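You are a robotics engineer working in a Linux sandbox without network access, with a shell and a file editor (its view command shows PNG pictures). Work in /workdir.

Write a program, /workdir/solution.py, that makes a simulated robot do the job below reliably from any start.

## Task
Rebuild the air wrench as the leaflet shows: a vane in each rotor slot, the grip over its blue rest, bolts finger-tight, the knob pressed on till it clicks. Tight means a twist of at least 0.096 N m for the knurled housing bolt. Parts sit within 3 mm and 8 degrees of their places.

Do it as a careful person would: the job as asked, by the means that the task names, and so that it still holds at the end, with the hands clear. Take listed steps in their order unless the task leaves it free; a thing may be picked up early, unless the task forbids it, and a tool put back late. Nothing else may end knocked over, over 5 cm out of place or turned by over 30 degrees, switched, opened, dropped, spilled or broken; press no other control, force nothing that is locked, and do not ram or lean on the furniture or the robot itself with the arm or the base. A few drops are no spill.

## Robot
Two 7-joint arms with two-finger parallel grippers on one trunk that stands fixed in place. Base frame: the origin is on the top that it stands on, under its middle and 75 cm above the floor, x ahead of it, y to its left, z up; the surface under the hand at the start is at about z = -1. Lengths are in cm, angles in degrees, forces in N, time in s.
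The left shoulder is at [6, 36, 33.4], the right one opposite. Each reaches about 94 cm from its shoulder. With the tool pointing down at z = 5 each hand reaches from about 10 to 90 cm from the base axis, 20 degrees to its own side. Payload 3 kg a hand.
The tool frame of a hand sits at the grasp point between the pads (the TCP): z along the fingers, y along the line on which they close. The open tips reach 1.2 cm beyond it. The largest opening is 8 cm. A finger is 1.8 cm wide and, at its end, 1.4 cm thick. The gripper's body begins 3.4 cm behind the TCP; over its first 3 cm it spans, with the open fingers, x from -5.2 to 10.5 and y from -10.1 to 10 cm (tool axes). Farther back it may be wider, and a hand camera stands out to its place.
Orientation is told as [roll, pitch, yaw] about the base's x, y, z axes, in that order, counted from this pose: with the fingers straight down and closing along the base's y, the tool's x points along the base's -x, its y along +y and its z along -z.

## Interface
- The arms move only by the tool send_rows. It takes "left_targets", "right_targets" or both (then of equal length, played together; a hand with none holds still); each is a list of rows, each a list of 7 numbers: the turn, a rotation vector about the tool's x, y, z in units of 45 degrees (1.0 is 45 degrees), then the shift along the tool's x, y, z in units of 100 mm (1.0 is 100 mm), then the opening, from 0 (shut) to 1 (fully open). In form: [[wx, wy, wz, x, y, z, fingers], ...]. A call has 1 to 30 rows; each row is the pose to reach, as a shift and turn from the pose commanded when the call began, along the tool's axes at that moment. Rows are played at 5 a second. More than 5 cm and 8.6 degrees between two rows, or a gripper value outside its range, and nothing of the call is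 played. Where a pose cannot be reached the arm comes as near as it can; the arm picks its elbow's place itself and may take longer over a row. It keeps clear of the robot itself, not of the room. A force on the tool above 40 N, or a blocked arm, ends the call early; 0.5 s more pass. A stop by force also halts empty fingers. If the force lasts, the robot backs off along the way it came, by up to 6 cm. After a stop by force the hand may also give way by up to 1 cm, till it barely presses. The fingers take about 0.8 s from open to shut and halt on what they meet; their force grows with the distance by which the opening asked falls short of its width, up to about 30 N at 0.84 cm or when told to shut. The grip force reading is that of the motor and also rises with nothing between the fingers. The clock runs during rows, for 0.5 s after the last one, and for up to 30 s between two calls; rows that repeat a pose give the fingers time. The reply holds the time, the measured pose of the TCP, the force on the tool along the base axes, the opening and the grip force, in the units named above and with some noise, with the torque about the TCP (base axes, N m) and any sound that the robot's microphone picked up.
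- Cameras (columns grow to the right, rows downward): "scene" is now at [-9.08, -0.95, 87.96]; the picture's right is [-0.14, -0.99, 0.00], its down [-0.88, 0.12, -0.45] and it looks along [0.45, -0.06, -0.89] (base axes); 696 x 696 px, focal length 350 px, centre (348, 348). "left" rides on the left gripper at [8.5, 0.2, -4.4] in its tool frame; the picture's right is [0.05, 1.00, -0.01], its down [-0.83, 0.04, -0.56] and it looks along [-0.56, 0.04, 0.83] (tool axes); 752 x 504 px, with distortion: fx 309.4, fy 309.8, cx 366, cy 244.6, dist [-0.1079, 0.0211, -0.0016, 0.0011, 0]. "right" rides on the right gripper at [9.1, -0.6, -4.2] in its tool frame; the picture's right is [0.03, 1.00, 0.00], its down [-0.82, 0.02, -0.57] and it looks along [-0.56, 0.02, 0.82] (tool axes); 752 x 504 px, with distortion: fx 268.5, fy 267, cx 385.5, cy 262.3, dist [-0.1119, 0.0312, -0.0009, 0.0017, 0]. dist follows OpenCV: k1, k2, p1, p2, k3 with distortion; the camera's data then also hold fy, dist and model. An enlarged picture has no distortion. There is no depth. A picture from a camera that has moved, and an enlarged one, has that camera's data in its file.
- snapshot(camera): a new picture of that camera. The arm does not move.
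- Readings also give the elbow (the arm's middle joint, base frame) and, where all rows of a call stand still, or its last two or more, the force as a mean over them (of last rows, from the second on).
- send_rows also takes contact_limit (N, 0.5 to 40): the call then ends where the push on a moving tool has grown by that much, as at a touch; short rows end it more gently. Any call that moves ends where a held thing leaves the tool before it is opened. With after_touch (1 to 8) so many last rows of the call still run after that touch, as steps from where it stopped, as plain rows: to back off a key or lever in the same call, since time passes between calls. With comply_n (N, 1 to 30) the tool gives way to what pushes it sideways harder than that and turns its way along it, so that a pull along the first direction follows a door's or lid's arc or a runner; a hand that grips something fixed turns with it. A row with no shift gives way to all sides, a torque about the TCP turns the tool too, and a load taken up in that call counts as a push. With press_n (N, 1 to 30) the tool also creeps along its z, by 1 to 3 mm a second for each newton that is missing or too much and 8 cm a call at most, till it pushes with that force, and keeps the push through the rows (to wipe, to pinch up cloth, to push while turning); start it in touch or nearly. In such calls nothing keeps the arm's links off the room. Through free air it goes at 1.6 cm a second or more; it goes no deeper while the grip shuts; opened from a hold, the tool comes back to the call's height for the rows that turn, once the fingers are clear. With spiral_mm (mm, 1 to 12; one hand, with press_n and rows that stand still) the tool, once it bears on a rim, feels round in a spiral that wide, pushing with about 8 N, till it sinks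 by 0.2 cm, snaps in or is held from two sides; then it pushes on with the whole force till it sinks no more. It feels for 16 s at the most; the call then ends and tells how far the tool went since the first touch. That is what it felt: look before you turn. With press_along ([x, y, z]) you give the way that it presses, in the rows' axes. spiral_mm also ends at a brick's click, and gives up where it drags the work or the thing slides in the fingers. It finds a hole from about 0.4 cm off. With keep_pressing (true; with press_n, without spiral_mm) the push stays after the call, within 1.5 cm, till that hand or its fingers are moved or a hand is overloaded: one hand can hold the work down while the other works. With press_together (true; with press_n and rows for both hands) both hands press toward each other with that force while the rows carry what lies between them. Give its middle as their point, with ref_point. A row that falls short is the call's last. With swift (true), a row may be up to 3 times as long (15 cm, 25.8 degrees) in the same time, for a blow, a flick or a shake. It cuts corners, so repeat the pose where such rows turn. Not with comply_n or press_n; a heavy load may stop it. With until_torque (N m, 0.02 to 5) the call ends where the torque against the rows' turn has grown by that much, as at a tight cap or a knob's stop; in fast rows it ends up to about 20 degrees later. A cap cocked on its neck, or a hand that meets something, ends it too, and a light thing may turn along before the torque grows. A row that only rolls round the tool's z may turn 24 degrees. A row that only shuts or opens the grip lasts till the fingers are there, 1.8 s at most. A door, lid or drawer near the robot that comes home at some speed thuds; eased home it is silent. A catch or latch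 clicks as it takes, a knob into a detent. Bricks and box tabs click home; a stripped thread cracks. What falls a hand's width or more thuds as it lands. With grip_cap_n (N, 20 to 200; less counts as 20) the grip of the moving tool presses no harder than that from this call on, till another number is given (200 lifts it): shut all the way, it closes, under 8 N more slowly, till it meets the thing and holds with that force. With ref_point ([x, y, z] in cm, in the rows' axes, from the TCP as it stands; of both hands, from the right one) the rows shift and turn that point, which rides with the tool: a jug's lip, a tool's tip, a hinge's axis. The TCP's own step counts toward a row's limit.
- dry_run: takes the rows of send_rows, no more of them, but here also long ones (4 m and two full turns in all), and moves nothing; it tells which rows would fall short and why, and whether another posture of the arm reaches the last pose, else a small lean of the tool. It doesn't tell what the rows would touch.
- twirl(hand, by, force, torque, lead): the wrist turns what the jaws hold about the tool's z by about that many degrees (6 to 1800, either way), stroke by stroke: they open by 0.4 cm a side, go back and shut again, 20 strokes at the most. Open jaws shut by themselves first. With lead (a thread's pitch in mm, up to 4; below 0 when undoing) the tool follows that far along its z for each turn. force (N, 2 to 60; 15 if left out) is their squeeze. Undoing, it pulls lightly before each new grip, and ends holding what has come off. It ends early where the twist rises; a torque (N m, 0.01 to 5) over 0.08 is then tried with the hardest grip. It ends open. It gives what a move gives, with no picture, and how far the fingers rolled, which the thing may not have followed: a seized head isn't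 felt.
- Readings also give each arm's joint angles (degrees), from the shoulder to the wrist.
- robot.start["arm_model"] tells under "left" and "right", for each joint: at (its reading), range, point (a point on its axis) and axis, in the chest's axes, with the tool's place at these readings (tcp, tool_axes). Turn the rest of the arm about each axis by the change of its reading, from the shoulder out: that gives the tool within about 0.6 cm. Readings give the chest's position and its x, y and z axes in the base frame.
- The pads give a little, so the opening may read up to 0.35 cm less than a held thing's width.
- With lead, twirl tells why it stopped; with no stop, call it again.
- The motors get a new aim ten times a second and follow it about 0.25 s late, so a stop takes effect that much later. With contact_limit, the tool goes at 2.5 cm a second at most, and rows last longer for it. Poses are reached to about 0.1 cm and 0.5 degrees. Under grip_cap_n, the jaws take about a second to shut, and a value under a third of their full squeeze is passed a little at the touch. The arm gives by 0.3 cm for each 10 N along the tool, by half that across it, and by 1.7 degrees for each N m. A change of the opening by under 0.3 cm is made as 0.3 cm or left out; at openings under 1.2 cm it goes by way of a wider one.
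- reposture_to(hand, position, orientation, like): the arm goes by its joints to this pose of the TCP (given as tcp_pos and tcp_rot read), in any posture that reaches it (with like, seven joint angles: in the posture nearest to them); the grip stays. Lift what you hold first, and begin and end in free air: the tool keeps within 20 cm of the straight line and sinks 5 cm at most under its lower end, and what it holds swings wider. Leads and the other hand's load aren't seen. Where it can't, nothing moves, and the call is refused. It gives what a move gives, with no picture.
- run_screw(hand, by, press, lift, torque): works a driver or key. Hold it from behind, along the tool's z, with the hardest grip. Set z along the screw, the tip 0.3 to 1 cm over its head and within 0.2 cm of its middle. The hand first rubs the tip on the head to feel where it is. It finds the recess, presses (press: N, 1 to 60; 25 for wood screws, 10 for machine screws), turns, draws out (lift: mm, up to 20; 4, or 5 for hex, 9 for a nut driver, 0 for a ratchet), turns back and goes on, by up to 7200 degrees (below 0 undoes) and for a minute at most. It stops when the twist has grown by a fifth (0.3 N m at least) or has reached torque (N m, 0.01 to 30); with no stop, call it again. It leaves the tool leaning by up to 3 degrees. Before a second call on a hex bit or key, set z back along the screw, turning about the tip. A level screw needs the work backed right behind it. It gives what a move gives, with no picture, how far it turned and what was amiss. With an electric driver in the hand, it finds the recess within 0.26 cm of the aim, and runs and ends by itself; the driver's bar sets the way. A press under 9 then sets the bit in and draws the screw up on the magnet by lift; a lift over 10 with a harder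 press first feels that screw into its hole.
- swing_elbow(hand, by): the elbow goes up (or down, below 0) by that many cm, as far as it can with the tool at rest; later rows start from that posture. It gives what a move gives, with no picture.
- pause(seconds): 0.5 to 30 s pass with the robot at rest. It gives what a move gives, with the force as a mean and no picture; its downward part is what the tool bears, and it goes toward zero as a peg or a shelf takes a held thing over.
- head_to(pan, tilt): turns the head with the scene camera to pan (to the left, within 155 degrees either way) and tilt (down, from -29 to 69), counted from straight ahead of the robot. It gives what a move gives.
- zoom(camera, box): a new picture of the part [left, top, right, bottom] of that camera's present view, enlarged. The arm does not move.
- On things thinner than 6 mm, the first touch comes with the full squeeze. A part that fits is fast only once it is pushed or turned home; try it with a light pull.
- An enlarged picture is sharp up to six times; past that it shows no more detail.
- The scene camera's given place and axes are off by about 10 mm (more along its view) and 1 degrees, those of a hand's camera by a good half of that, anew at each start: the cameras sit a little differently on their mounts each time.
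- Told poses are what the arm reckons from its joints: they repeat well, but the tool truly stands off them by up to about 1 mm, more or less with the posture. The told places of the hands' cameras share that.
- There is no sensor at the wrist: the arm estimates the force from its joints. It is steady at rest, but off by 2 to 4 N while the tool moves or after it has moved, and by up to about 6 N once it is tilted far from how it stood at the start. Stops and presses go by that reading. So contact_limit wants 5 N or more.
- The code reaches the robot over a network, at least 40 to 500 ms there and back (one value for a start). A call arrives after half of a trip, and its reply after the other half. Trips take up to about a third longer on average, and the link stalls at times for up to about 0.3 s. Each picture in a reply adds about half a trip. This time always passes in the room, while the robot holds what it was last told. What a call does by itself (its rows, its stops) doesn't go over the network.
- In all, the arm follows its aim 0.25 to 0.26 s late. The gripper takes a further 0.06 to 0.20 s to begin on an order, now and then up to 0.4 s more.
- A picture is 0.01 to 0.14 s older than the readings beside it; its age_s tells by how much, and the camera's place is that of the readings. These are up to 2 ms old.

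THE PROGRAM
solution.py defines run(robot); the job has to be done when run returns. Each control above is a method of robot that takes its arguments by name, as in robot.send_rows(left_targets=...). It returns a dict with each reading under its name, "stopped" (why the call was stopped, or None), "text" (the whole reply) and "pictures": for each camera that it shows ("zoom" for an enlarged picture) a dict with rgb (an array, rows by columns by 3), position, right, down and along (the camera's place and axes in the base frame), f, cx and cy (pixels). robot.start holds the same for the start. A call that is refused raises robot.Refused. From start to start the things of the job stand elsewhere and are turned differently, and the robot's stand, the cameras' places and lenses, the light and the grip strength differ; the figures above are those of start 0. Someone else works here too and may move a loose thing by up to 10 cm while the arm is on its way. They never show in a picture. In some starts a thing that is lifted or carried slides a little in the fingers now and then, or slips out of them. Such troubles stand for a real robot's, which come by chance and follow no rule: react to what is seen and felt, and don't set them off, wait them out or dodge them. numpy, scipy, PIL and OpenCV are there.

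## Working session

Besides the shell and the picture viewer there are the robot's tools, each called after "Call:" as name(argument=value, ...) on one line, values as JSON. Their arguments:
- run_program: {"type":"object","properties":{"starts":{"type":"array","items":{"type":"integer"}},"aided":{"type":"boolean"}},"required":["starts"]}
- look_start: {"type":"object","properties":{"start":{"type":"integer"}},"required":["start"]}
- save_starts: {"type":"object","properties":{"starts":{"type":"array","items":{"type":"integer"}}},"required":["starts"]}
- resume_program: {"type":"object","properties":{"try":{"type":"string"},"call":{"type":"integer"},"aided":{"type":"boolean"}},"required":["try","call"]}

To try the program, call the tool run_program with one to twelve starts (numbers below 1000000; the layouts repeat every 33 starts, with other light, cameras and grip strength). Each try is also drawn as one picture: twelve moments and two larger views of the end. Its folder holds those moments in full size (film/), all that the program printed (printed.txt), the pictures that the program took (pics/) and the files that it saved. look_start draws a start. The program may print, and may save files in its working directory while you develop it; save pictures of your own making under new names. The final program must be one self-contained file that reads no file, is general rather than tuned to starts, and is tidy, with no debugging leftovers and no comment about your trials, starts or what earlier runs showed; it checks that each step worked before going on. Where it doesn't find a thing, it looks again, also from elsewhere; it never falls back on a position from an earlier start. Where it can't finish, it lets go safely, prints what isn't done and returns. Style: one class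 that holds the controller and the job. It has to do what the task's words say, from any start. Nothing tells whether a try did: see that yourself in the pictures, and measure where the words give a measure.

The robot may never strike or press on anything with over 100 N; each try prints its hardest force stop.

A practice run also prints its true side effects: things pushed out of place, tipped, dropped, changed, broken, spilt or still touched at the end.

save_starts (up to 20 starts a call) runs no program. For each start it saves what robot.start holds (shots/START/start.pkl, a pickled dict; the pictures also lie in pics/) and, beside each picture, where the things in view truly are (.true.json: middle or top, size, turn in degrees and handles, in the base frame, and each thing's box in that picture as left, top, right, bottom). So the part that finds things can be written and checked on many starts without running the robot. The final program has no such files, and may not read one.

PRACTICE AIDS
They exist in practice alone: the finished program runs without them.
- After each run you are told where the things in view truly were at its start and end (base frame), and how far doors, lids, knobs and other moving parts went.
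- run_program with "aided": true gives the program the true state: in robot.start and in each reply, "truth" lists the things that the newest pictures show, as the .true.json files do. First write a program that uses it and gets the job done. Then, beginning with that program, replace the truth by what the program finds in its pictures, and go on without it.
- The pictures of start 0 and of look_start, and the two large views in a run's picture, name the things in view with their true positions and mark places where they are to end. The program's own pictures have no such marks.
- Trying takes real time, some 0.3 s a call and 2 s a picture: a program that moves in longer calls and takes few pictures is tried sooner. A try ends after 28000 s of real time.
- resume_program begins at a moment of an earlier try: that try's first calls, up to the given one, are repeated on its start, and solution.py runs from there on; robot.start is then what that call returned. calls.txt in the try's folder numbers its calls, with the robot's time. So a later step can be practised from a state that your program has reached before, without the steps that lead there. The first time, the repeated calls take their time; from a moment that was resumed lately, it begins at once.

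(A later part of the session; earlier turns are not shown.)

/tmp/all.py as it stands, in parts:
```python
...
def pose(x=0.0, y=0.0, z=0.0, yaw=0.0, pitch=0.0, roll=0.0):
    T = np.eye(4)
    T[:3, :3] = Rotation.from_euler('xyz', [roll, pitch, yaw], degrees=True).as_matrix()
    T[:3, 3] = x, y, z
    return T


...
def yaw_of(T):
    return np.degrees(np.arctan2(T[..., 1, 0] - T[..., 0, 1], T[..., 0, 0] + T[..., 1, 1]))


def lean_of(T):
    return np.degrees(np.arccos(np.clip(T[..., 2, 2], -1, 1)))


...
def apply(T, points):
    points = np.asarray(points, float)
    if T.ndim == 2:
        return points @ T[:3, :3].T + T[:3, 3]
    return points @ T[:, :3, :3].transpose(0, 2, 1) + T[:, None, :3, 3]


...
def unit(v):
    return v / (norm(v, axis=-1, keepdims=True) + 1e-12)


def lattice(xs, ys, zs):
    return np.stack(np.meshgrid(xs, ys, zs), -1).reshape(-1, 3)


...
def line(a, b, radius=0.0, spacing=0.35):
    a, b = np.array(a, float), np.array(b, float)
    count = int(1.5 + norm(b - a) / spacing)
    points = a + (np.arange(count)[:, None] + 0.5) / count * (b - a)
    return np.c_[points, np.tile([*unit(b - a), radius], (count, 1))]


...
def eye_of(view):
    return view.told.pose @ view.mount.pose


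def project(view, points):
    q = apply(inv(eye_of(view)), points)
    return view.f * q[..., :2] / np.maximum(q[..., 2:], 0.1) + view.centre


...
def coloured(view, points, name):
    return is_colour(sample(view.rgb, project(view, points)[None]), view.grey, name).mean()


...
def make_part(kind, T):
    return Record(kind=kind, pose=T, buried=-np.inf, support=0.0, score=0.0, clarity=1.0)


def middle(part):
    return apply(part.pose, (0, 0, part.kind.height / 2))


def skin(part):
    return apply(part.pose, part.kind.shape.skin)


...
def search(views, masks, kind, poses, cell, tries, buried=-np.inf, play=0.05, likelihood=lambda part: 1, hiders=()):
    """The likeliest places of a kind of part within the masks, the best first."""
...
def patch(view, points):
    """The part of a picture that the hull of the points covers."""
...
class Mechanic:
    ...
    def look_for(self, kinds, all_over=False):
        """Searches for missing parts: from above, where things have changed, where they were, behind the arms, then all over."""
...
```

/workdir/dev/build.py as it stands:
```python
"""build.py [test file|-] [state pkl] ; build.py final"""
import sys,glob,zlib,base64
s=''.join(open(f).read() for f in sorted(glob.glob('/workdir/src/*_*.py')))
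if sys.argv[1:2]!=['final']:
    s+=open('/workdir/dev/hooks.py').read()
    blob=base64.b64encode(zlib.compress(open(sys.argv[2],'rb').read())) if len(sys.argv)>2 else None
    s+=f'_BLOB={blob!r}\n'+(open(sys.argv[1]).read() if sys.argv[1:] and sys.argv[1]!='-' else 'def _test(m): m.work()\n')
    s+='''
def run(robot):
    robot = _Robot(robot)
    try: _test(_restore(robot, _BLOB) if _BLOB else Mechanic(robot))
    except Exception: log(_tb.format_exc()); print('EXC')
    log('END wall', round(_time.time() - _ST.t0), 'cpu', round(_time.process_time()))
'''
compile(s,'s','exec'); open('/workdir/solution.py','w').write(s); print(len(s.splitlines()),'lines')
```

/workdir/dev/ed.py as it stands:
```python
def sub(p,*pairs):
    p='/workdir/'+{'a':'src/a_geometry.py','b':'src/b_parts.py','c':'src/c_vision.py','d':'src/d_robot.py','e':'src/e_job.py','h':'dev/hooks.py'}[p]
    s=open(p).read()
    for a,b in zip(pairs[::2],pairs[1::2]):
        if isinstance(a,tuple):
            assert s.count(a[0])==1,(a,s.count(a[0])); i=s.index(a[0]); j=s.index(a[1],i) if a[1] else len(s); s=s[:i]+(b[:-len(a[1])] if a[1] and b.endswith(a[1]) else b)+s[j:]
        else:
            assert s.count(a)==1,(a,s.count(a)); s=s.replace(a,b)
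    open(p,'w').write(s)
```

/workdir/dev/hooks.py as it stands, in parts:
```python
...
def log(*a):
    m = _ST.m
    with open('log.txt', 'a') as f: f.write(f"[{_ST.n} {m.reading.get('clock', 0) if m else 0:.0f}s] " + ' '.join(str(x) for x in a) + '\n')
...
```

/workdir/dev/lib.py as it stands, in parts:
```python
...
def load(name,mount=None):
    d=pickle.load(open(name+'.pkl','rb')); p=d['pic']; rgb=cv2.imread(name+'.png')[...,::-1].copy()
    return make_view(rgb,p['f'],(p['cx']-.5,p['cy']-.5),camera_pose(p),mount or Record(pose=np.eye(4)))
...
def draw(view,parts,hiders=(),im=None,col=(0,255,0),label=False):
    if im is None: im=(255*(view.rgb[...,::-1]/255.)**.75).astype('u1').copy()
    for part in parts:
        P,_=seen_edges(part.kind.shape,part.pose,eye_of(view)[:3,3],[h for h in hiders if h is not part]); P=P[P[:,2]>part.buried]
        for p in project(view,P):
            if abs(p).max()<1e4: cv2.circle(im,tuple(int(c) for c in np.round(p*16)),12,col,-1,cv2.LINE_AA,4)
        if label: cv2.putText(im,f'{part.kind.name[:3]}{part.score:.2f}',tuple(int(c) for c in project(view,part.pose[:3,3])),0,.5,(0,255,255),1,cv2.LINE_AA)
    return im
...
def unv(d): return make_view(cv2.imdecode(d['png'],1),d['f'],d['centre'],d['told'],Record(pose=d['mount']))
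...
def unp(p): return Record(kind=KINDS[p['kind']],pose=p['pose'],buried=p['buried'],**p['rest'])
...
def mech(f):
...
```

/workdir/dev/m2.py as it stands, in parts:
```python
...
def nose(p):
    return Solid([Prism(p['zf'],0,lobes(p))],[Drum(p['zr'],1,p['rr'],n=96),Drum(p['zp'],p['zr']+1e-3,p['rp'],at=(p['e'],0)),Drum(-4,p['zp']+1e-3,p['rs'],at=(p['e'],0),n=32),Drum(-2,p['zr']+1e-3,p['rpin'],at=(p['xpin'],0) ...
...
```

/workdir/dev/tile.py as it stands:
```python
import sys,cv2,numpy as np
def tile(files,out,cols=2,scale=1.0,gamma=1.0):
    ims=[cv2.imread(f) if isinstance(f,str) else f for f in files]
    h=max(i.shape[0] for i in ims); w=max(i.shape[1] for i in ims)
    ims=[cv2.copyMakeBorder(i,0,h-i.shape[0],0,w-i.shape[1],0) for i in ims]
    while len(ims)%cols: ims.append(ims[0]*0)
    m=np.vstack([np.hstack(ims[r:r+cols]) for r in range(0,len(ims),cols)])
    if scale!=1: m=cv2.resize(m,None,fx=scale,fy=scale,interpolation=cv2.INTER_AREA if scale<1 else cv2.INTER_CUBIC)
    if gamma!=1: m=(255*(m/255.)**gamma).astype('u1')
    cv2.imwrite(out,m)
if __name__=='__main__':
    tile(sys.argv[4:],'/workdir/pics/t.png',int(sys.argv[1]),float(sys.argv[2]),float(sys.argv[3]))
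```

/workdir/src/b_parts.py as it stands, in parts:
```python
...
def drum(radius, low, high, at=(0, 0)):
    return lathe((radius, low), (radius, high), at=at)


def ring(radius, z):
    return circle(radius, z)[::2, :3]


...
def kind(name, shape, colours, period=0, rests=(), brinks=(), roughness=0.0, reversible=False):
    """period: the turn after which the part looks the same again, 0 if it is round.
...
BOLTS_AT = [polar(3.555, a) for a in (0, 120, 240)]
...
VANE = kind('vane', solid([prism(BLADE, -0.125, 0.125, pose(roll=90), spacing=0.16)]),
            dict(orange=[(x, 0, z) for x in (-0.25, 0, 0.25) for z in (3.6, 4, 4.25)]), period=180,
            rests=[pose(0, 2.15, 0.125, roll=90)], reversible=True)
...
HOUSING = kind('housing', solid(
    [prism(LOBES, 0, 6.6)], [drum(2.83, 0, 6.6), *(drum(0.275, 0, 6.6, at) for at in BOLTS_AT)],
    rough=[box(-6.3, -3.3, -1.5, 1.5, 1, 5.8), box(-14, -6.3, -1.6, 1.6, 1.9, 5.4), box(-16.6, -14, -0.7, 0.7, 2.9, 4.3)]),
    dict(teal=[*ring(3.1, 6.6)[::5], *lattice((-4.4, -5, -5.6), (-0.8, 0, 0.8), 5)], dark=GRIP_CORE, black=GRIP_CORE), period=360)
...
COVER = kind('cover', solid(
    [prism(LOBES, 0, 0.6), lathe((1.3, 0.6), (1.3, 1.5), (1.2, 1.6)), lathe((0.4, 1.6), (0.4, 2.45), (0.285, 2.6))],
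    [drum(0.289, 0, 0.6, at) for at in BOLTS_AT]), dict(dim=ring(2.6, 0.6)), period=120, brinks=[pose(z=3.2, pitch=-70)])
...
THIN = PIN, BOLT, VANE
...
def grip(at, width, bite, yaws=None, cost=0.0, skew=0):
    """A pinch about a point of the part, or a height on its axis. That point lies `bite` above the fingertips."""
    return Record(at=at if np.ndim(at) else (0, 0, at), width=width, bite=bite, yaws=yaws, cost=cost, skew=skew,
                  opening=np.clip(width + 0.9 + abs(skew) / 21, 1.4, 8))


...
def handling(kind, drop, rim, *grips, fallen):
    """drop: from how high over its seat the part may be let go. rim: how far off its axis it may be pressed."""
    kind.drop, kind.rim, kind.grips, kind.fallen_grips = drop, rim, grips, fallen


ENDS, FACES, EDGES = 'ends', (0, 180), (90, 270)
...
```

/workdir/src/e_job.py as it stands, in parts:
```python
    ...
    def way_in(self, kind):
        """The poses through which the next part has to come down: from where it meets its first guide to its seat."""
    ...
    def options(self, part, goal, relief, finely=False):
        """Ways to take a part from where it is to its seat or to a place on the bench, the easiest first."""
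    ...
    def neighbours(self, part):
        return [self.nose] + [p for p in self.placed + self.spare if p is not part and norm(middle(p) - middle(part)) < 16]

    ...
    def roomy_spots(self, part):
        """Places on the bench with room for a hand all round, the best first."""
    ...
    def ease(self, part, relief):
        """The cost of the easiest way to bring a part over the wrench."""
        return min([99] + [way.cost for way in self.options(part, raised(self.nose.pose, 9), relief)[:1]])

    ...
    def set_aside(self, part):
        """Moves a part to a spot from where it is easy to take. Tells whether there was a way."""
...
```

```bash
cd /workdir/dev; cat > rc <<'E'
#!/usr/bin/env python3
"""rc RUN: digest of the drop-recovery test"""
import sys,glob,re
for d in sorted(glob.glob(f'/workdir/runs/{sys.argv[1]}*')):
    s='\n## '+d.split('/')[-1]; last=None; on=False
    for l in open(d+'/log.txt').read().splitlines():
        n=re.match(r'\[(\d+)',l); n=n[1] if n else ''
        t=None
        if '===== drop' in l: s+='\n'+l.split('drop ')[1][:5]+':'; on=False
        if '===== rec' in l: on=True; t=f'[{n}]'
        if not on: continue
        m=re.search(r'plan (\S+).*?\((\S+?),(\S+?),(\S+?)\|y\S+ l(\S+)\) (NONE|\w+ cost (\S+) w(\S+) pick .*? l(\S+)\) put .* l(\S+)\) lift (\S+))',l)
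        if m: t=f'{m[1][:3]}({float(m[2]):.0f},{float(m[3]):.0f} l{float(m[5]):.0f})'+('-' if m[6]=='NONE' else f'w{m[8]} t{float(m[9]):.0f}/{float(m[10]):.0f}')
        if 'NOTE scan' in l: t='scan'
        if 'NOTE drags' in l: t='drag'+l.split('drags ')[1].split()[0]
        if 'TROUBLE' in l: t='T:'+' '.join(l.split("'")[1].split()[-3:]) if "'" in l else l[:60]
        if 'show ' in l: t=l.split('] ')[1]
        if 'RECOVERED' in l: t=f'OK[{n}]'
        if 'GAVE UP' in l: t='GAVE UP'
        if 'passed its limit' in l: t='FORCE'
        if t and t!=last: s+=' '+t; last=t
    print(s)
E
chmod +x rc; ./rc 055 | cut -c1-900
```

```text
## 055_start12
housi: [182] hou(51,-11 l10)w0.72 t10/0 T:in the fingers [259] scan hou(40,-1 l0)w3 t0/0 show ok (0.06,-0.01,-0.00|-0.1,-0.0,0.3) sup 0.43 OK[351]
knob: [414] kno(27,-6 l93)- kno(27,-6 l93)w1.6 t3/0 kno(25,-6 l90)w1.6 t0/0 kno(58,-43 l90)w2.35 t30/60 show ok (-0.19,0.04,0.07|0.1,0.0,-0.0) sup 0.52 OK[524]
cover: [588] scan cov(28,-1 l23)w2.6 t9/16 show ok (0.02,-0.00,-0.01|-0.0,-0.2,-0.3) sup 0.70 OK[683]
rear : [741] rea(10,-2 l177)- drag921 T:into the open [823] rea(14,-8 l175)- drag1050 T:into the open [883] rea(11,-15 l180)- drag1054 T:into the open [940] rea(8,-15 l180)- rea(8,-15 l180)w5.6 t55/53 rea(44,42 l72)w5.6 t36/37 T:where it was [1034] rea(42,44 l0)w3.7 t0/0 show ok (-0.03,-0.01,0.00|-0.0,0.2,-3.0) sup 0.71 OK[1059]

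## 055_start27
housi: [132] scan hou(26,-8 l69)w3 t39/30 T:in the fingers [277] scan hou(29,-3 l111)- rot(33,3 l1)w4 t10/10 hou(29,-3 l111)- cyl(16,-6 l0)w5.6 t5/5 hou(29,-3 l111)- bea(46,-9 l0)w2.8 t10/10 hou(29,-3 l111)- drag1056 T:into the open [583] scan hou(26,-8 l69)w3 t39/30 T:in the fingers [739] scan T:dev cap

## 055_start3
housi: [174] scan hou(29,11 l141)- hou(29,11 l141)w0.72 t15/37 hou(47,-33 l90)w0.72 t45/45 T:where it was [367] scan hou(48,-26 l90)w0.72 t41/50 T:in the fingers [454] hou(43,-8 l6)w3 t6/0 show ok (-0.16,-0.01,-0.04|0.4,0.5,-0.9) sup 0.43 OK[477]
rear : [545] scan rea(41,0 l167)- rea(41,0 l167)w5.6 t56/53 rea(40,-25 l72)w5.6 t40/32 T:where it was [672] rea(40,-23 l0)w3.7 t0/0 show ok (0.05,-0.02,-0.01|-0.2,-0.4,-0.1) sup 0.66 OK[697]
knob: [758] scan kno(28,17 l179)- kno(28,17 l179)w2.35 t30/60 kno(40,-27 l90)w2.35 t45/45 T:where it was [883] kno(38,-29 l0)w2.35 t10/10 show ok (0.06,-0.01,-0.00|0.4,-0.5,-0.0) sup 0.41 OK[908]
cover: [966] scan T:dev cap

## 055_start30
housi: [136] hou(50,-17 l5)w0.72 t5/0 show ok (-0.02,-0.04,0.03|-0.2,0.1,0.1) sup 0.44 OK[181] FORCE
rear : [242] rea(32,-10 l177)- cyl(48,-1 l0)w5.6 t10/10 T:has been moved [311] rea(32,-10 l177)- drag953 T:into the open [363] rea(35,-9 l176)- drag1033 T:into the open [423] rea(43,-10 l179)- cyl(51,6 l0)w5.6 t10/10 rea(43,-10 l179)- drag1055 T:into the open [514] rea(46,-11 l180)- cyl(52,-28 l0)w5.6 t0/0 rea(46,-11 l180)- drag1047 T:into the open [611] rea(46,-18 l179)- drag1053 T:into the open GAVE UP
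knob: [684] kno(17,1 l0)w2.35 t0/0 show ok (0.03,0.03,-0.01|0.1,0.1,-0.0) sup 0.53 OK[730]
cover: [788] scan cov(31,8 l147)- drag1011 T:into the open [902] scan cov(31,9 l158)- bea(36,23 l0)w2.8 t10/10 cov(31,9 l158)- bea(32,28 l0)w2.8 t20/20 cov(31,9 l158)- drag1016 T:into the open [1111] scan cov(31,16 l148)- drag1047 T:into the open [1237] scan cov(32,18 l146)- drag1053 T:into the open [1330] scan cov(32,18 l147)- T:dev cap

## 055_start31
housi: [179] hou(43,10 l6)w0.72 t6/0 T:where it was [244] scan hou(42,10 l13)w3 t8/10 hou(42,10 l12)w3 t22/20 T:where it was [330] scan hou(43,10 l167)- hou(43,10 l167)w0.72 t32/53 T:from this posture [409] hou(43,10 l167)- hou(43,10 l167)w0.72 t32/53 T:from this posture [456] drag1056 T:into the open [517] hou(44,11 l9)w0.72 t9/0 show ok (0.13,0.02,0.10|-0.1,-0.9,-0.5) sup 0.59 OK[540]
cover: [654] cov(4,-9 l1)w2.6 t30/30 show ok (-0.03,0.09,0.09|0.2,-0.5,-0.2) sup 0.58 OK[702]
knob: [792] kno(42,-0 l0)w2.35 t10/10 show ok (0.02,0.04,0.07|0.7,-0.5,-0.0) sup 0.45 OK[816]
rear : [872] rea(42,-10 l0)w3.7 t0/0 show ok (0.03,0.01,0.11|0.6,-0.3,0.2) sup 0.69 OK[919]

## 055_start86
housi: [176] hou(25,26 l90)w0.72 t46/45 T:in the fingers [254] hou(56,27 l10)w0.72 t10/0 show ok (0.01,-0.02,0.01|0.1,-0.4,0.2) sup 0.60 OK[278]
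cover: [337] scan cov(36,8 l147)- cov(36,8 l147)w7.6 t26/60 cov(30,20 l70)w2.6 t35/35 T:where it was [456] cov(28,23 l0)w2.6 t20/20 show SLID (0.03,0.04,-0.61|-0.3,0.1,-1.0) sup 0.58 OK[478]
rear : [539] scan rea(40,4 l40)w5.6 t0/40 T:where it was [624] scan rea(36,-6 l90)- drag915 T:into the open [721] rea(46,-5 l0)w3.7 t0/0 show ok (0.07,-0.01,-0.05|0.2,-0.3,0.2) sup 0.73 OK[746]
knob: [805] kno(25,-20 l90)- drag759 T:into the open [877] kno(22,-18 l0)w2.35 t0/0 show ok (0.01,-0.02,-0.07|1.0,-1.9,-0.0) sup 0.38 OK[901]
```

```bash
cd /workdir/dev; cp -r ../src ../src_055; echo "def _test(m): pass" > x0.py; python3 build.py x0.py; uptime
```

```text
2304 lines
 05:26:09 up  9:15,  0 users,  load average: 0.00, 0.00, 0.00
```

Call:
run_program(starts=[0])

```text
start 0: the program ran to its end; ended at 0 s after 0 calls; force stops 0; side effects: none; picture: runs/056_start0/film.png
truly, at the start (base frame, cm): motor bearing middle [46.7, -7.4, -0.6], turned 27.0 degrees; brass front plate middle [11.9, 19.6, -0.6], turned 41.0 degrees; slotted rotor middle [16.6, -8.5, 3.1], turned -165.0 degrees; dark motor cylinder middle [33.9, 19.8, 1.2], turned 50.0 degrees; silver rear plate middle [44.1, -22.0, -0.2], turned -133.0 degrees; motor bearing middle [12.1, 3.9, -0.6], turned -154.0 degrees; teal wrench housing middle [46.3, -42.9, 1.8], turned 119.0 degrees; black back cover middle [29.1, 29.2, 0.3], turned -3.0 degrees; knurled housing bolt middle [25.1, -32.1, 3.9], turned -91.0 degrees; knurled housing bolt middle [25.1, -36.1, 3.9], turned -91.0 degrees; knurled housing bolt middle [25.0, -40.1, 3.9], turned -91.0 degrees; red power knob middle [46.8, 14.2, -0.2], turned 126.0 degrees; leaflet middle [64.3, -6.3, 11.9], turned -84.0 degrees
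truly, at the end (base frame, cm): motor bearing middle [46.7, -7.4, -0.6], turned 27.0 degrees; brass front plate middle [11.9, 19.6, -0.6], turned 41.0 degrees; slotted rotor middle [16.6, -8.5, 3.1], turned -165.0 degrees; dark motor cylinder middle [33.9, 19.8, 1.2], turned 50.0 degrees; silver rear plate middle [44.1, -22.0, -0.2], turned -133.0 degrees; motor bearing middle [12.1, 3.9, -0.6], turned -154.0 degrees; teal wrench housing middle [46.3, -42.9, 1.8], turned 119.0 degrees; black back cover middle [29.1, 29.2, 0.3], turned -3.0 degrees; knurled housing bolt middle [25.1, -32.1, 3.9], turned -91.0 degrees; knurled housing bolt middle [25.1, -36.1, 3.9], turned -91.0 degrees; knurled housing bolt middle [25.0, -40.1, 3.9], turned -91.0 degrees; red power knob middle [46.8, 14.2, -0.2], turned 126.0 degrees; leaflet middle [64.3, -6.3, 11.9], turned -84.0 degrees
```

```bash
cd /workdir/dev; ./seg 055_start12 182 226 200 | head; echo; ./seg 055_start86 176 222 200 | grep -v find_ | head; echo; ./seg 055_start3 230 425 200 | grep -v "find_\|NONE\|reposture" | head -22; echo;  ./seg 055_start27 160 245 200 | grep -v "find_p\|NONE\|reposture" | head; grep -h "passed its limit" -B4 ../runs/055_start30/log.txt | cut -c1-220
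```

```text
[182 322s] ===== rec housing wall 314
[204 343s] find_parts 9 None hou(50.6,-11.0,-0.1|y-78.8 l9.8)0.74 cov(34.6,38.1,-0.5|y34.0 l0.2)0.61 cyl(38.3,21.1,-0.6|y-153.8 l0.1)0.70 fro(15.6,19.0,-0.5|y-81.0 l0.3)0.72 rea(59.0,-25.3,-0.5|y69.6 
[206 343s] plan housing (50.58,-11.01,-0.08|y-78.8 l9.8) right cost 3.7 w0.72 pick (49.7,-6.9,6.5|y11.2 l9.8) put (37.3,3.3,17.2|y-5.9 l0.0) lift 0.00
[215 372s] close True (50.54,-11.00,-0.01|y-78.9 l9.6) chg (-0.01,-0.04,0.07|-0.4,0.2,-0.0) sup 0.58
[218 375s] still True (0.02,-0.01,-0.00|0.0,0.0,0.0) sup 0.60
[223 381s]    send_rows right {} [38.72, 2.45, 18.41] F [-1.4, 1.4, -0.2] gap 0.0 stopped in row 9 (right hand): the held thing left the tool; the commanded pose is now the measured one 
[223 384s] let go at (0.82,1.57,5.80|y1.7 l1.1) F [-1.4, 1.4, -0.2]
[226 388s] TROUBLE LookupError('the housing is not in the fingers')

[176 293s] ===== rec housing wall 302
[200 310s] plan housing (24.74,26.06,4.00|y143.3 l90.2) left cost 12.7 w0.72 pick (24.3,18.1,3.7|y-120.2 l46.3) put (37.0,-8.6,17.8|y-6.1 l45.0) lift 0.00
[207 338s] close True (24.78,25.87,4.03|y143.5 l90.1) chg (-0.11,-0.06,0.15|0.1,0.2,0.3) sup 0.60
[210 340s] still True (-0.00,-0.00,0.00|0.0,0.0,-0.0) sup 0.53
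[218 348s]    send_rows left {} [31.64, 5.74, 23.06] F [-1.7, 3.1, 1.8] gap 0.0 stopped in row 13 (left hand): the held thing left the tool; the commanded pose is now the measured one 
[218 352s] let go at (-21.69,-9.82,11.43|y-43.8 l59.6) F [-1.7, 3.1, 1.8]
[221 356s] TROUBLE LookupError('the housing is not in the fingers')

[234 547s] NOTE scan [ 37. -18.  -1.] ['housing']
[240 587s] NOTE scan [34.  6.  5.] ['housing']
[250 636s] ASIDE housing
[255 673s] plan housing (28.97,10.89,7.28|y-8.0 l141.0) right cost 5.4 w0.72 pick (25.9,10.8,7.8|y88.1 l15.2) put (44.3,-34.0,3.0|y93.3 l37.2) lift 0.00
[266 693s] close True (28.97,10.84,7.25|y-7.9 l141.2) chg (0.00,0.06,-0.01|-0.2,-0.2,-0.5) sup 0.55
[269 696s] still True (0.01,-0.02,0.02|0.0,0.0,-0.0) sup 0.46
[318 757s]   push 8N left 0.67: 8.68/0 1.55/3 1.31/4 1.00/4 0.78/6 0.46/3 0.12/3 -0.13/4 -0.47/3 -0.72/4 -1.31/4 -1.65/3 -1.78/4 -1.96/4 -1.95/8 -1.92/1 xy [38.23 15.35] F [-0.  1. -8.]
[318 757s] let go at (38.23,15.35,-1.92|y83.3 l89.6) F [0.5, 1.4, -3.3]
[323 761s] plan housing (47.39,-33.29,3.44|y-9.8 l89.6) right cost 13.0 w0.72 pick (44.3,-26.0,3.3|y85.9 l45.4) put (33.9,8.8,17.2|y-3.0 l45.0) lift 0.00
[334 778s] close False (47.39,-33.29,3.44|y-9.8 l89.6) chg (0.00,0.00,-0.00|0.0,-0.0,-0.0) sup 0.55
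[334 778s] TROUBLE LookupError('the housing is not where it was')
[367 819s] ===== rec housing wall 1974
[389 859s] NOTE scan [ 48. -29.  -1.] ['housing']
[397 887s] plan housing (48.18,-25.97,3.31|y3.0 l90.0) right cost 12.9 w0.72 pick (44.2,-32.8,3.2|y86.3 l41.1) put (34.7,8.7,17.1|y-3.0 l50.0) lift 0.00
[407 910s] close True (48.23,-25.96,3.30|y3.0 l90.0) chg (0.05,-0.03,-0.02|-0.0,-0.1,0.1) sup 0.68
[410 912s] still True (0.02,-0.00,0.00|-0.0,-0.0,0.0) sup 0.34
[419 926s]    send_rows right {} [43.45, -13.52, 19.73] F [-0.4, 0.1, -0.9] gap 0.0 stopped in row 2 (right hand): the held thing left the tool; the commanded pose is now the measured one 
[419 927s] let go at (16.94,13.56,7.35|y20.5 l41.1) F [-0.4, 0.1, -0.9]
[422 931s] TROUBLE LookupError('the housing is not in the fingers')

[165 283s] find_stray housing (31.4,-6.0,3.8|y53.1 l91.9)0.24 67s
[165 283s] NOTE scan [ 44. -35.  -1.] ['housing']
[172 323s] find_stray housing  0s
[172 323s] NOTE scan [23. -4. -1.] ['housing']
[185 348s] find_stray housing (25.5,-4.8,2.2|y-75.8 l74.1)0.22 88s
[185 348s] NOTE scan [32. -9. -1.] ['housing']
[191 387s] find_stray housing (22.8,-1.2,5.5|y-54.6 l120.9)0.19 82s
[191 387s] NOTE scan [ 50. -35.  -1.] ['housing']
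[197 425s] find_stray housing  0s
[197 425s] NOTE scan [ 44. -29.  -1.] ['housing']
[181 348s] show ok (-0.02,-0.04,0.03|-0.2,0.1,0.1) sup 0.44
[181 348s] NOTE RECOVERED housing (38.32,0.89,14.72|y-93.5 l0.3) 0.44
[202 384s]   push 4N left 0.58: -3.08/-1 -5.79/6 -5.80/-0 xy [47.53 10.41] F [ 0.  1. -5.]
[202 384s] let go at (47.53,10.41,-5.80|y33.6 l4.9) F [-0.1, 0.5, -3.2]
[203 384s]    send_rows right {} [44.19, -44.0, 6.5] F [0.9, -0.2, 0.8] gap 1.66 stopped in row 2 (right hand): the force on the tool passed its limit at 40 N (the readings are from after the 
```

```bash
cd /workdir/dev; python3 tile.py 1 0.8 1 $(ls ../runs/055_start27/o02*_closehousing.jpg | head -1) $(ls ../runs/055_start31/o02*_closehousing.jpg | head -1) ../runs/055_start31/o0540_loadhousing.jpg
```

```text
(no output)
```

View /workdir/pics/t.png

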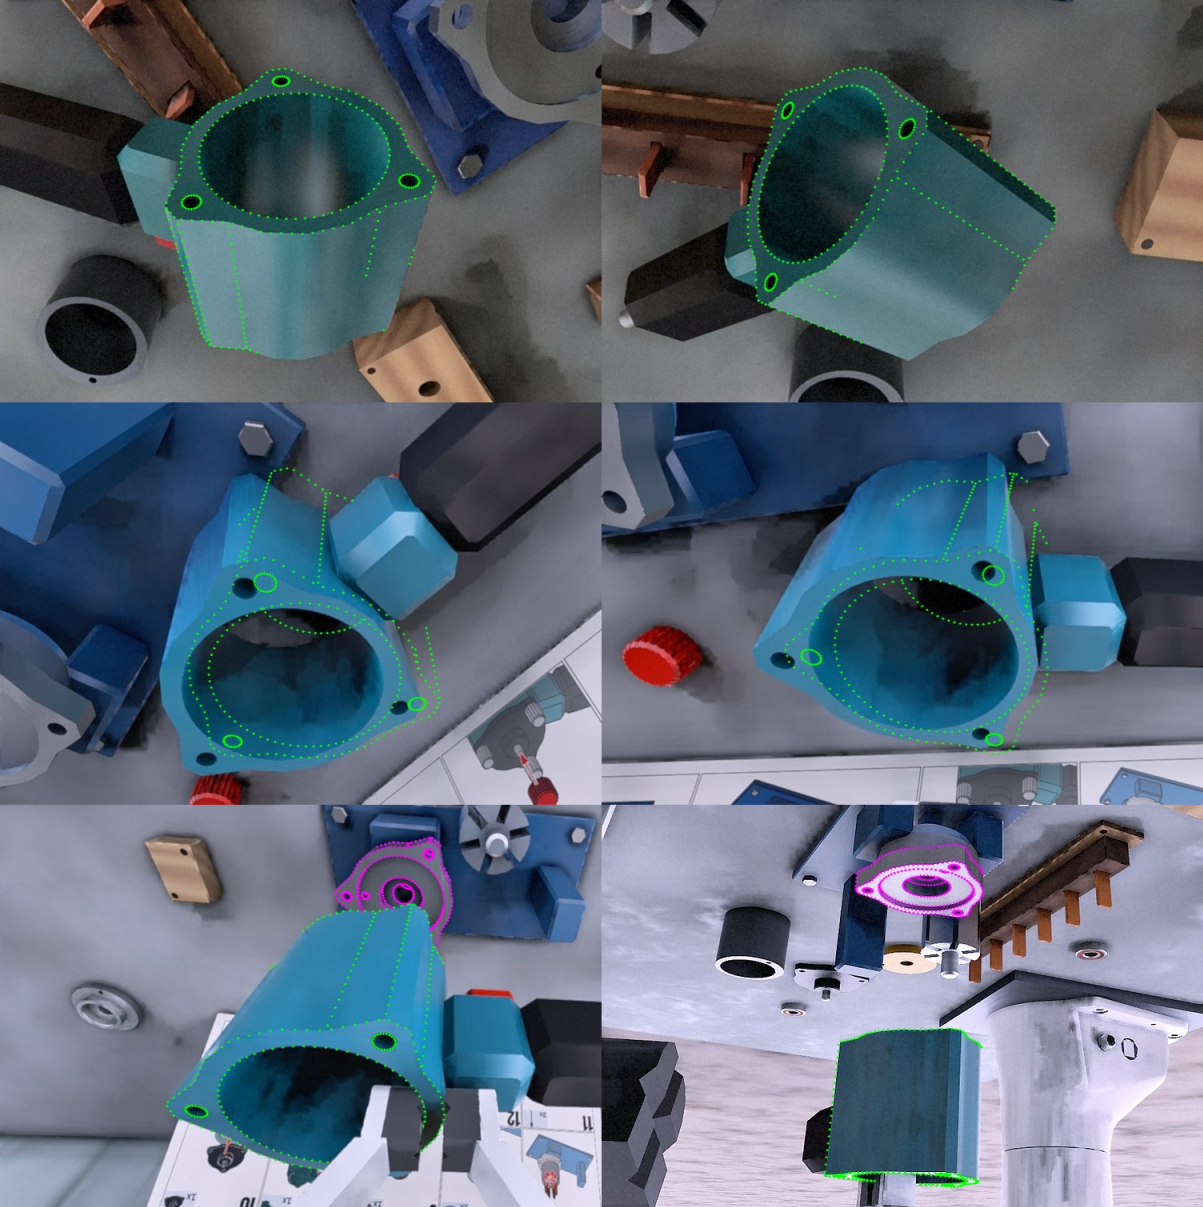

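```bash
cd /workdir/dev; export OMP_NUM_THREADS=1; cat > t66.py <<'E'
from lib import *
ims=[]
for f in ('054_start31/c1262','055_start86/c0207','055_start3/c0407'):
    vs,p,_=pickle.load(open(f'/workdir/runs/{f}.pkl','rb')); vs=[unv(v) for v in vs]; p=unp(p)
    for v in vs:
        im=draw(v,[p])
        for (b,col) in (((-6.3,-3.3,-1.5,1.5,1,5.8),(0,255,255)),((-6.1,-4.3,-.6,.6,0,1),(255,0,255))):
            C=lattice(b[:2],b[2:4],b[4:]); uv=project(v,apply(p.pose,C))
            for i in range(8):
                for j in range(i):
                    if (C[i]!=C[j]).sum()==1: cv2.line(im,tuple(uv[i].astype(int).tolist()),tuple(uv[j].astype(int).tolist()),col,1)
        c=project(v,apply(p.pose,(-5,0,2.5))).astype(int); im=cv2.copyMakeBorder(im,200,200,200,200,0)[c[1]:c[1]+400,c[0]:c[0]+400]; ims.append(im)
cv2.imwrite('/workdir/pics/t.png',np.vstack([np.hstack(ims[::2]),np.hstack(ims[1::2])]))
E
python3 t66.py
```

```text
Traceback (most recent call last):
  File "/workdir/dev/t66.py", line 13, in <module>
    cv2.imwrite('/workdir/pics/t.png',np.vstack([np.hstack(ims[::2]),np.hstack(ims[1::2])]))
                                                 ~~~~~~~~~^^^^^^^^^^
    return _nx.concatenate(arrs, 1, dtype=dtype, casting=casting)
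           ~~~~~~~~~~~~~~~^^^^^^^^^^^^^^^^^^^^^^^^^^^^^^^^^^^^^^^
ValueError: all the input array dimensions except for the concatenation axis must match exactly, but along dimension 0, the array at index 0 has size 400 and the array at index 1 has size 0
```

View /workdir/pics/t.png

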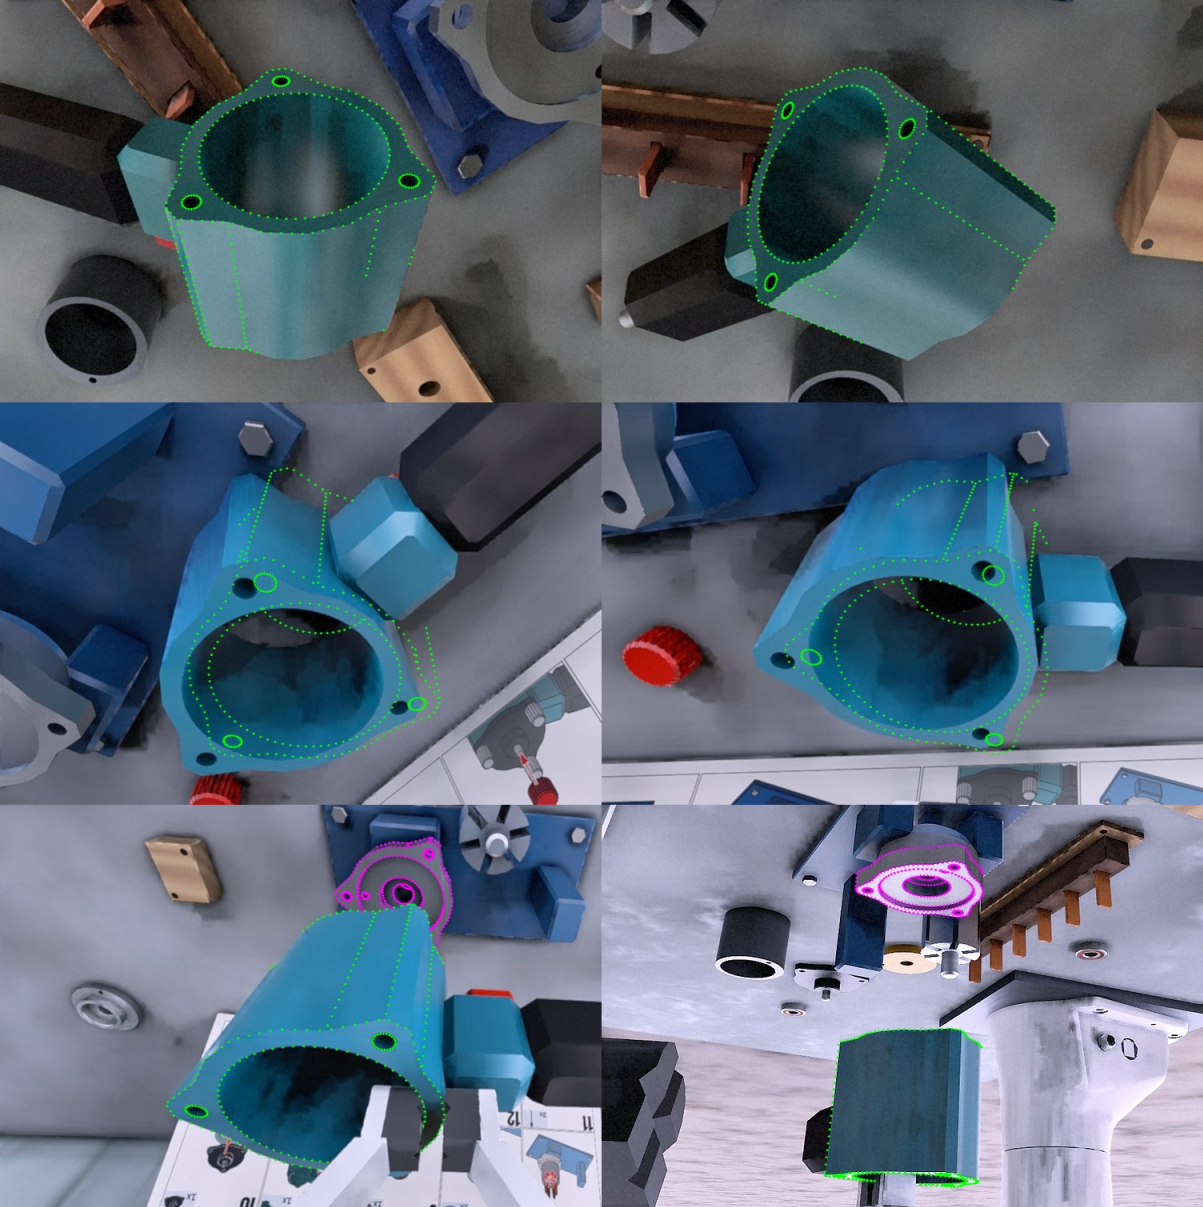

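```bash
cd /workdir/dev; export OMP_NUM_THREADS=1; sed -i 's/c=project(v,apply(p.pose,(-5,0,2.5))).astype(int);/c=np.clip(project(v,apply(p.pose,(-5,0,2.5))),0,im.shape[1::-1]).astype(int);/' t66.py; python3 t66.py
```

```text
(no output)
```

View /workdir/pics/t.png

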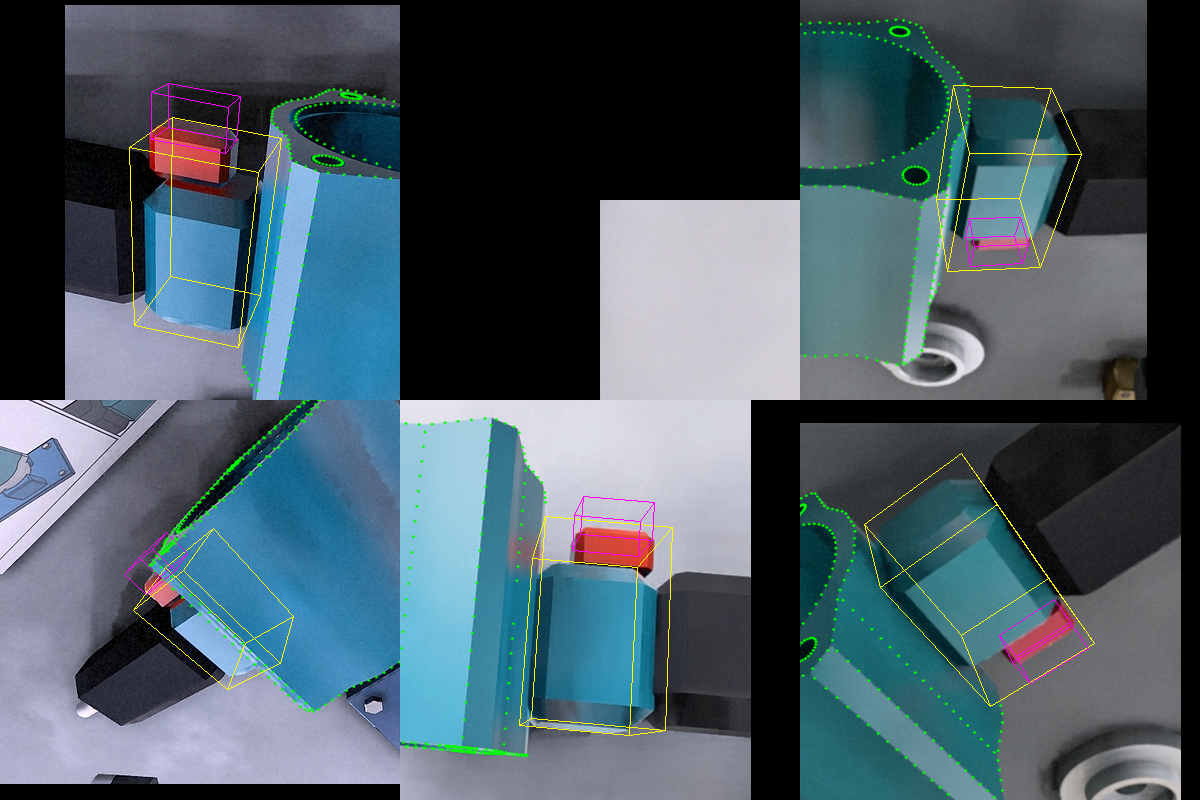

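```bash
cd /workdir/dev; export OMP_NUM_THREADS=1; cat > e31.py <<'E'
from ed import sub
sub('b', "NOSE_HEIGHT = 6.07", "TRIGGER = lattice((-5.7, -5.2, -4.7), (-0.3, 0.3), 1.1)\nNOSE_HEIGHT = 6.07",
"""    [drum(0.289, 0, 0.6, at) for at in BOLTS_AT]), dict(dim=ring(2.6, 0.6)), period=120, brinks=[pose(z=3.2, pitch=-70)])""",
"""    [drum(0.289, 0, 0.6, at) for at in BOLTS_AT]), dict(dim=ring(2.6, 0.6)), period=120,
    rests=[pose(z=2.35, pitch=-147.3) @ pose(yaw=a) for a in (-19, 19)], brinks=[pose(z=3.2, pitch=-70)])""",
("handling(HOUSING,", "handling(COVER"),
"""handling(HOUSING, 1.3, 3.2, grip((-4.9, 0, 4.4), 3, 0.9, (180,)), grip((-4.9, 0, 4.4), 3, 0.9, (0,), cost=6),
         grip((-3.05, 0, 6.3), 0.72, 0.33, EDGES, cost=9), grip((-3.05, 0, 6.43), 0.72, 0.33, EDGES, cost=13),
         fallen=[grip((-4.9, 0, 3.8), 3, 0.9, FACES), *(grip((-1.8, y, 3.3), 6.6, 0.9, ENDS) for y in (-3.1, 3.1)),
                 grip((-3.05, 0, 0.3), 0.72, 0.5, EDGES, 9)])
""",
"min(reach.max() - 1, 8)", "min(reach.max() - 1, 3 if part.kind is HOUSING else 8)")
sub('c', """        part.pose = part.pose @ pose(yaw=turn)
""", """        part.pose = part.pose @ pose(yaw=turn)
        turned_over = part.pose @ pose(z=HOUSING.height, roll=180)
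        if trigger_share(views, turned_over) + 0.3 * turned_over[2, 2] > trigger_share(views, part.pose) + 0.05:
            part.pose = turned_over
""",
"def settle(", '''def trigger_share(views, T):
    """How plainly the red trigger shows under the neck, if the housing has this pose."""
    return max(coloured(view, apply(T, TRIGGER), 'red') * (unit(eye_of(view)[:3, 3] - T[:3, 3]) @ T[:3, 2] < 0.5) for view in views)


def settle(''',
"        if 45 < lean_of(rest) < 135:\n            yaws", "        if 45 < lean_of(rest) < 160:\n            yaws")
sub('e', "rests += [*kind.brinks, *[T for T in kind.rests if 45 < lean_of(T) < 135][:1 + (kind is HOUSING)]]", "rests += [*kind.brinks, *kind.rests[1:]]",
("        found = search(views, [patch(view, around) for view in views], kind, poses, 0.08", "        for seen in found[:1]:"),
"""        for play, least in ((0.3, 0.25), (1.3, 0.4)):
            found = search(views, [patch(view, around) for view in views], kind, poses, 0.08, 4 + 4 * (kind is VANE), part.buried, play,
                           lambda p: norm(middle(p) - middle(part)) < 1.6, self.neighbours(part))
            found = [p for p in found if p.score and p.support > least and p.supports.min() > least - 0.1]
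            if found or kind in THIN:
                break
""",
"""        self.look_for([kind], all_over=True)
        path = self.way_in(kind)
""", """        self.look_for([kind], all_over=True)
        for part in self.spare:
            if part.kind is kind is HOUSING and self.ease(part, self.relief([part])) > 6:
                self.set_aside(part)
        path = self.way_in(kind)
""",
'''"""Takes up a part of this kind, if need be after moving it or its neighbours."""''',
'''"""Takes up a part of this kind, if need be after moving it or its neighbours. The housing is safe only by its neck."""''')
E
python3 e31.py
cat > t67.py <<'E'
from lib import *
print([round(apply(T,COVER.shape.skin)[:,2].min(),2) for T in COVER.rests])
seen=set()
for d in sorted(glob.glob('/workdir/runs/0[345]*'))[::-1]:
    s=int(d.split('start')[-1])%33; F=sorted(glob.glob(d+'/s13_*.pkl'))
    if not F or s in seen or int(d.split('/')[-1][:3])<32: continue
    seen.add(s)
    m=mech(F[min(1,len(F)-1)] if s!=31 else F[0]); P=[p for p in m.spare if p.kind is HOUSING]
    if not P: continue
    part=P[0]; path=m.way_in(HOUSING); e=m.ease(part,m.relief([part])); o=m.options(part,path[-1],m.relief([part]))
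    t=f'{s} ({part.pose[0,3]:.0f},{part.pose[1,3]:.0f},y{yaw_of(part.pose):.0f}) ease {e:.1f} '+(f'{o[0].hand.name} c{o[0].cost:.1f} w{o[0].grip.width}' if o else '-')
    if e>6:
        relief=m.relief([part],[make_part(HOUSING,m.nose.pose)]); rest=HOUSING.rests[0]; centre=apply(rest,HOUSING.shape.skin.mean(0))*(1,1,0); done=False
        for spot in m.roomy_spots(part):
            goals=sorted([pose(*spot,a)@pose(*-centre)@rest for a in range(0,360,45)],key=lambda T:m.ease(make_part(HOUSING,T),relief))
            for g in goals[:4]:
                o=m.options(part,g,m.relief([part]))
                if o:
                    q=m.options(make_part(HOUSING,g),path[-1],m.relief([part]))
                    t+=f' -> {o[0].hand.name} c{o[0].cost:.1f} w{o[0].grip.width} ({g[0,3]:.0f},{g[1,3]:.0f},y{yaw_of(g):.0f}) -> '+(f'{q[0].hand.name} c{q[0].cost:.1f} w{q[0].grip.width}' if q else '-'); done=True; break
            if done: break
    print(t,flush=True)
E
time timeout 570 python3 t67.py
```

```text
[np.float64(0.0), np.float64(0.01), np.float64(0.01)]
22 (35,-21,y-79) ease 9.8 right c10.9 w0.72 -> right c9.7 w0.72 (39,-27,y-135) -> right c0.3 w3
32 (45,-31,y179) ease 0.4 right c0.4 w3
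31 (32,-28,y-96) ease 10.7 left c11.8 w0.72 -> right c15.5 w0.72 (41,-35,y-135) -> right c0.3 w3
30 (35,-39,y-115) ease 1.7 right c1.7 w3
29 (44,-31,y-91) ease 0.2 right c0.2 w3
28 (34,-37,y-89) ease 10.7 left c11.9 w0.72 -> right c15.5 w0.72 (41,-43,y-135) -> right c0.3 w3
27 (44,-34,y100) ease 0.9 right c0.9 w3
26 (41,-53,y-91) ease 0.3 right c0.5 w3
25 (39,-28,y-100) ease 0.2 right c0.2 w3
24 (25,-40,y180) ease 1.9 right c1.9 w3
23 (36,-12,y-85) ease 0.2 right c0.2 w3
21 (34,-40,y-101) ease 12.4 left c13.5 w0.72 -> right c15.5 w0.72 (41,-43,y-135) -> right c0.3 w3
15 (44,-26,y-75) ease 0.3 right c0.3 w3
14 (33,-33,y-103) ease 1.6 right c1.6 w3
9 (50,-48,y-48) ease 0.5 right c0.5 w3
1 (36,-32,y-93) ease 4.3 right c4.3 w3
19 (34,-42,y-85) ease 11.2 left c12.3 w0.72 -> right c14.4 w0.72 (53,-49,y-135) -> right c0.3 w3
18 (38,-28,y-93) ease 3.4 right c3.4 w3
17 (31,-32,y83) ease 11.7 right c12.9 w0.72 -> right c11.7 w0.72 (34,-46,y180) -> right c0.3 w3
16 (33,-31,y-109) ease 10.8 left c11.9 w0.72 -> right c15.4 w0.72 (41,-47,y-135) -> right c0.3 w3
5 (34,-38,y-70) ease 8.2 left c8.2 w3 -> right c15.6 w0.72 (41,-41,y-135) -> right c0.3 w3
13 (40,-48,y-94) ease 1.2 right c1.2 w3
7 (39,-48,y-100) ease 9.5 right c10.7 w0.72 -> right c9.4 w0.72 (43,-47,y-135) -> right c0.3 w3
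3 (32,-18,y93) ease 10.7 left c11.8 w0.72 -> right c16.0 w0.72 (41,-39,y-135) -> right c0.3 w3
2 (35,-42,y-101) ease 2.2 right c2.2 w3
12 (39,-25,y-73) ease 0.3 right c0.3 w3
11 (41,-25,y88) ease 1.7 right c1.7 w3
10 (36,-49,y-83) ease 10.2 right c11.6 w0.72 -> right c11.4 w0.72 (45,11,y-45) -> right c1.8 w3
real	0m16.173s
user	0m15.731s
sys	0m0.300s
```

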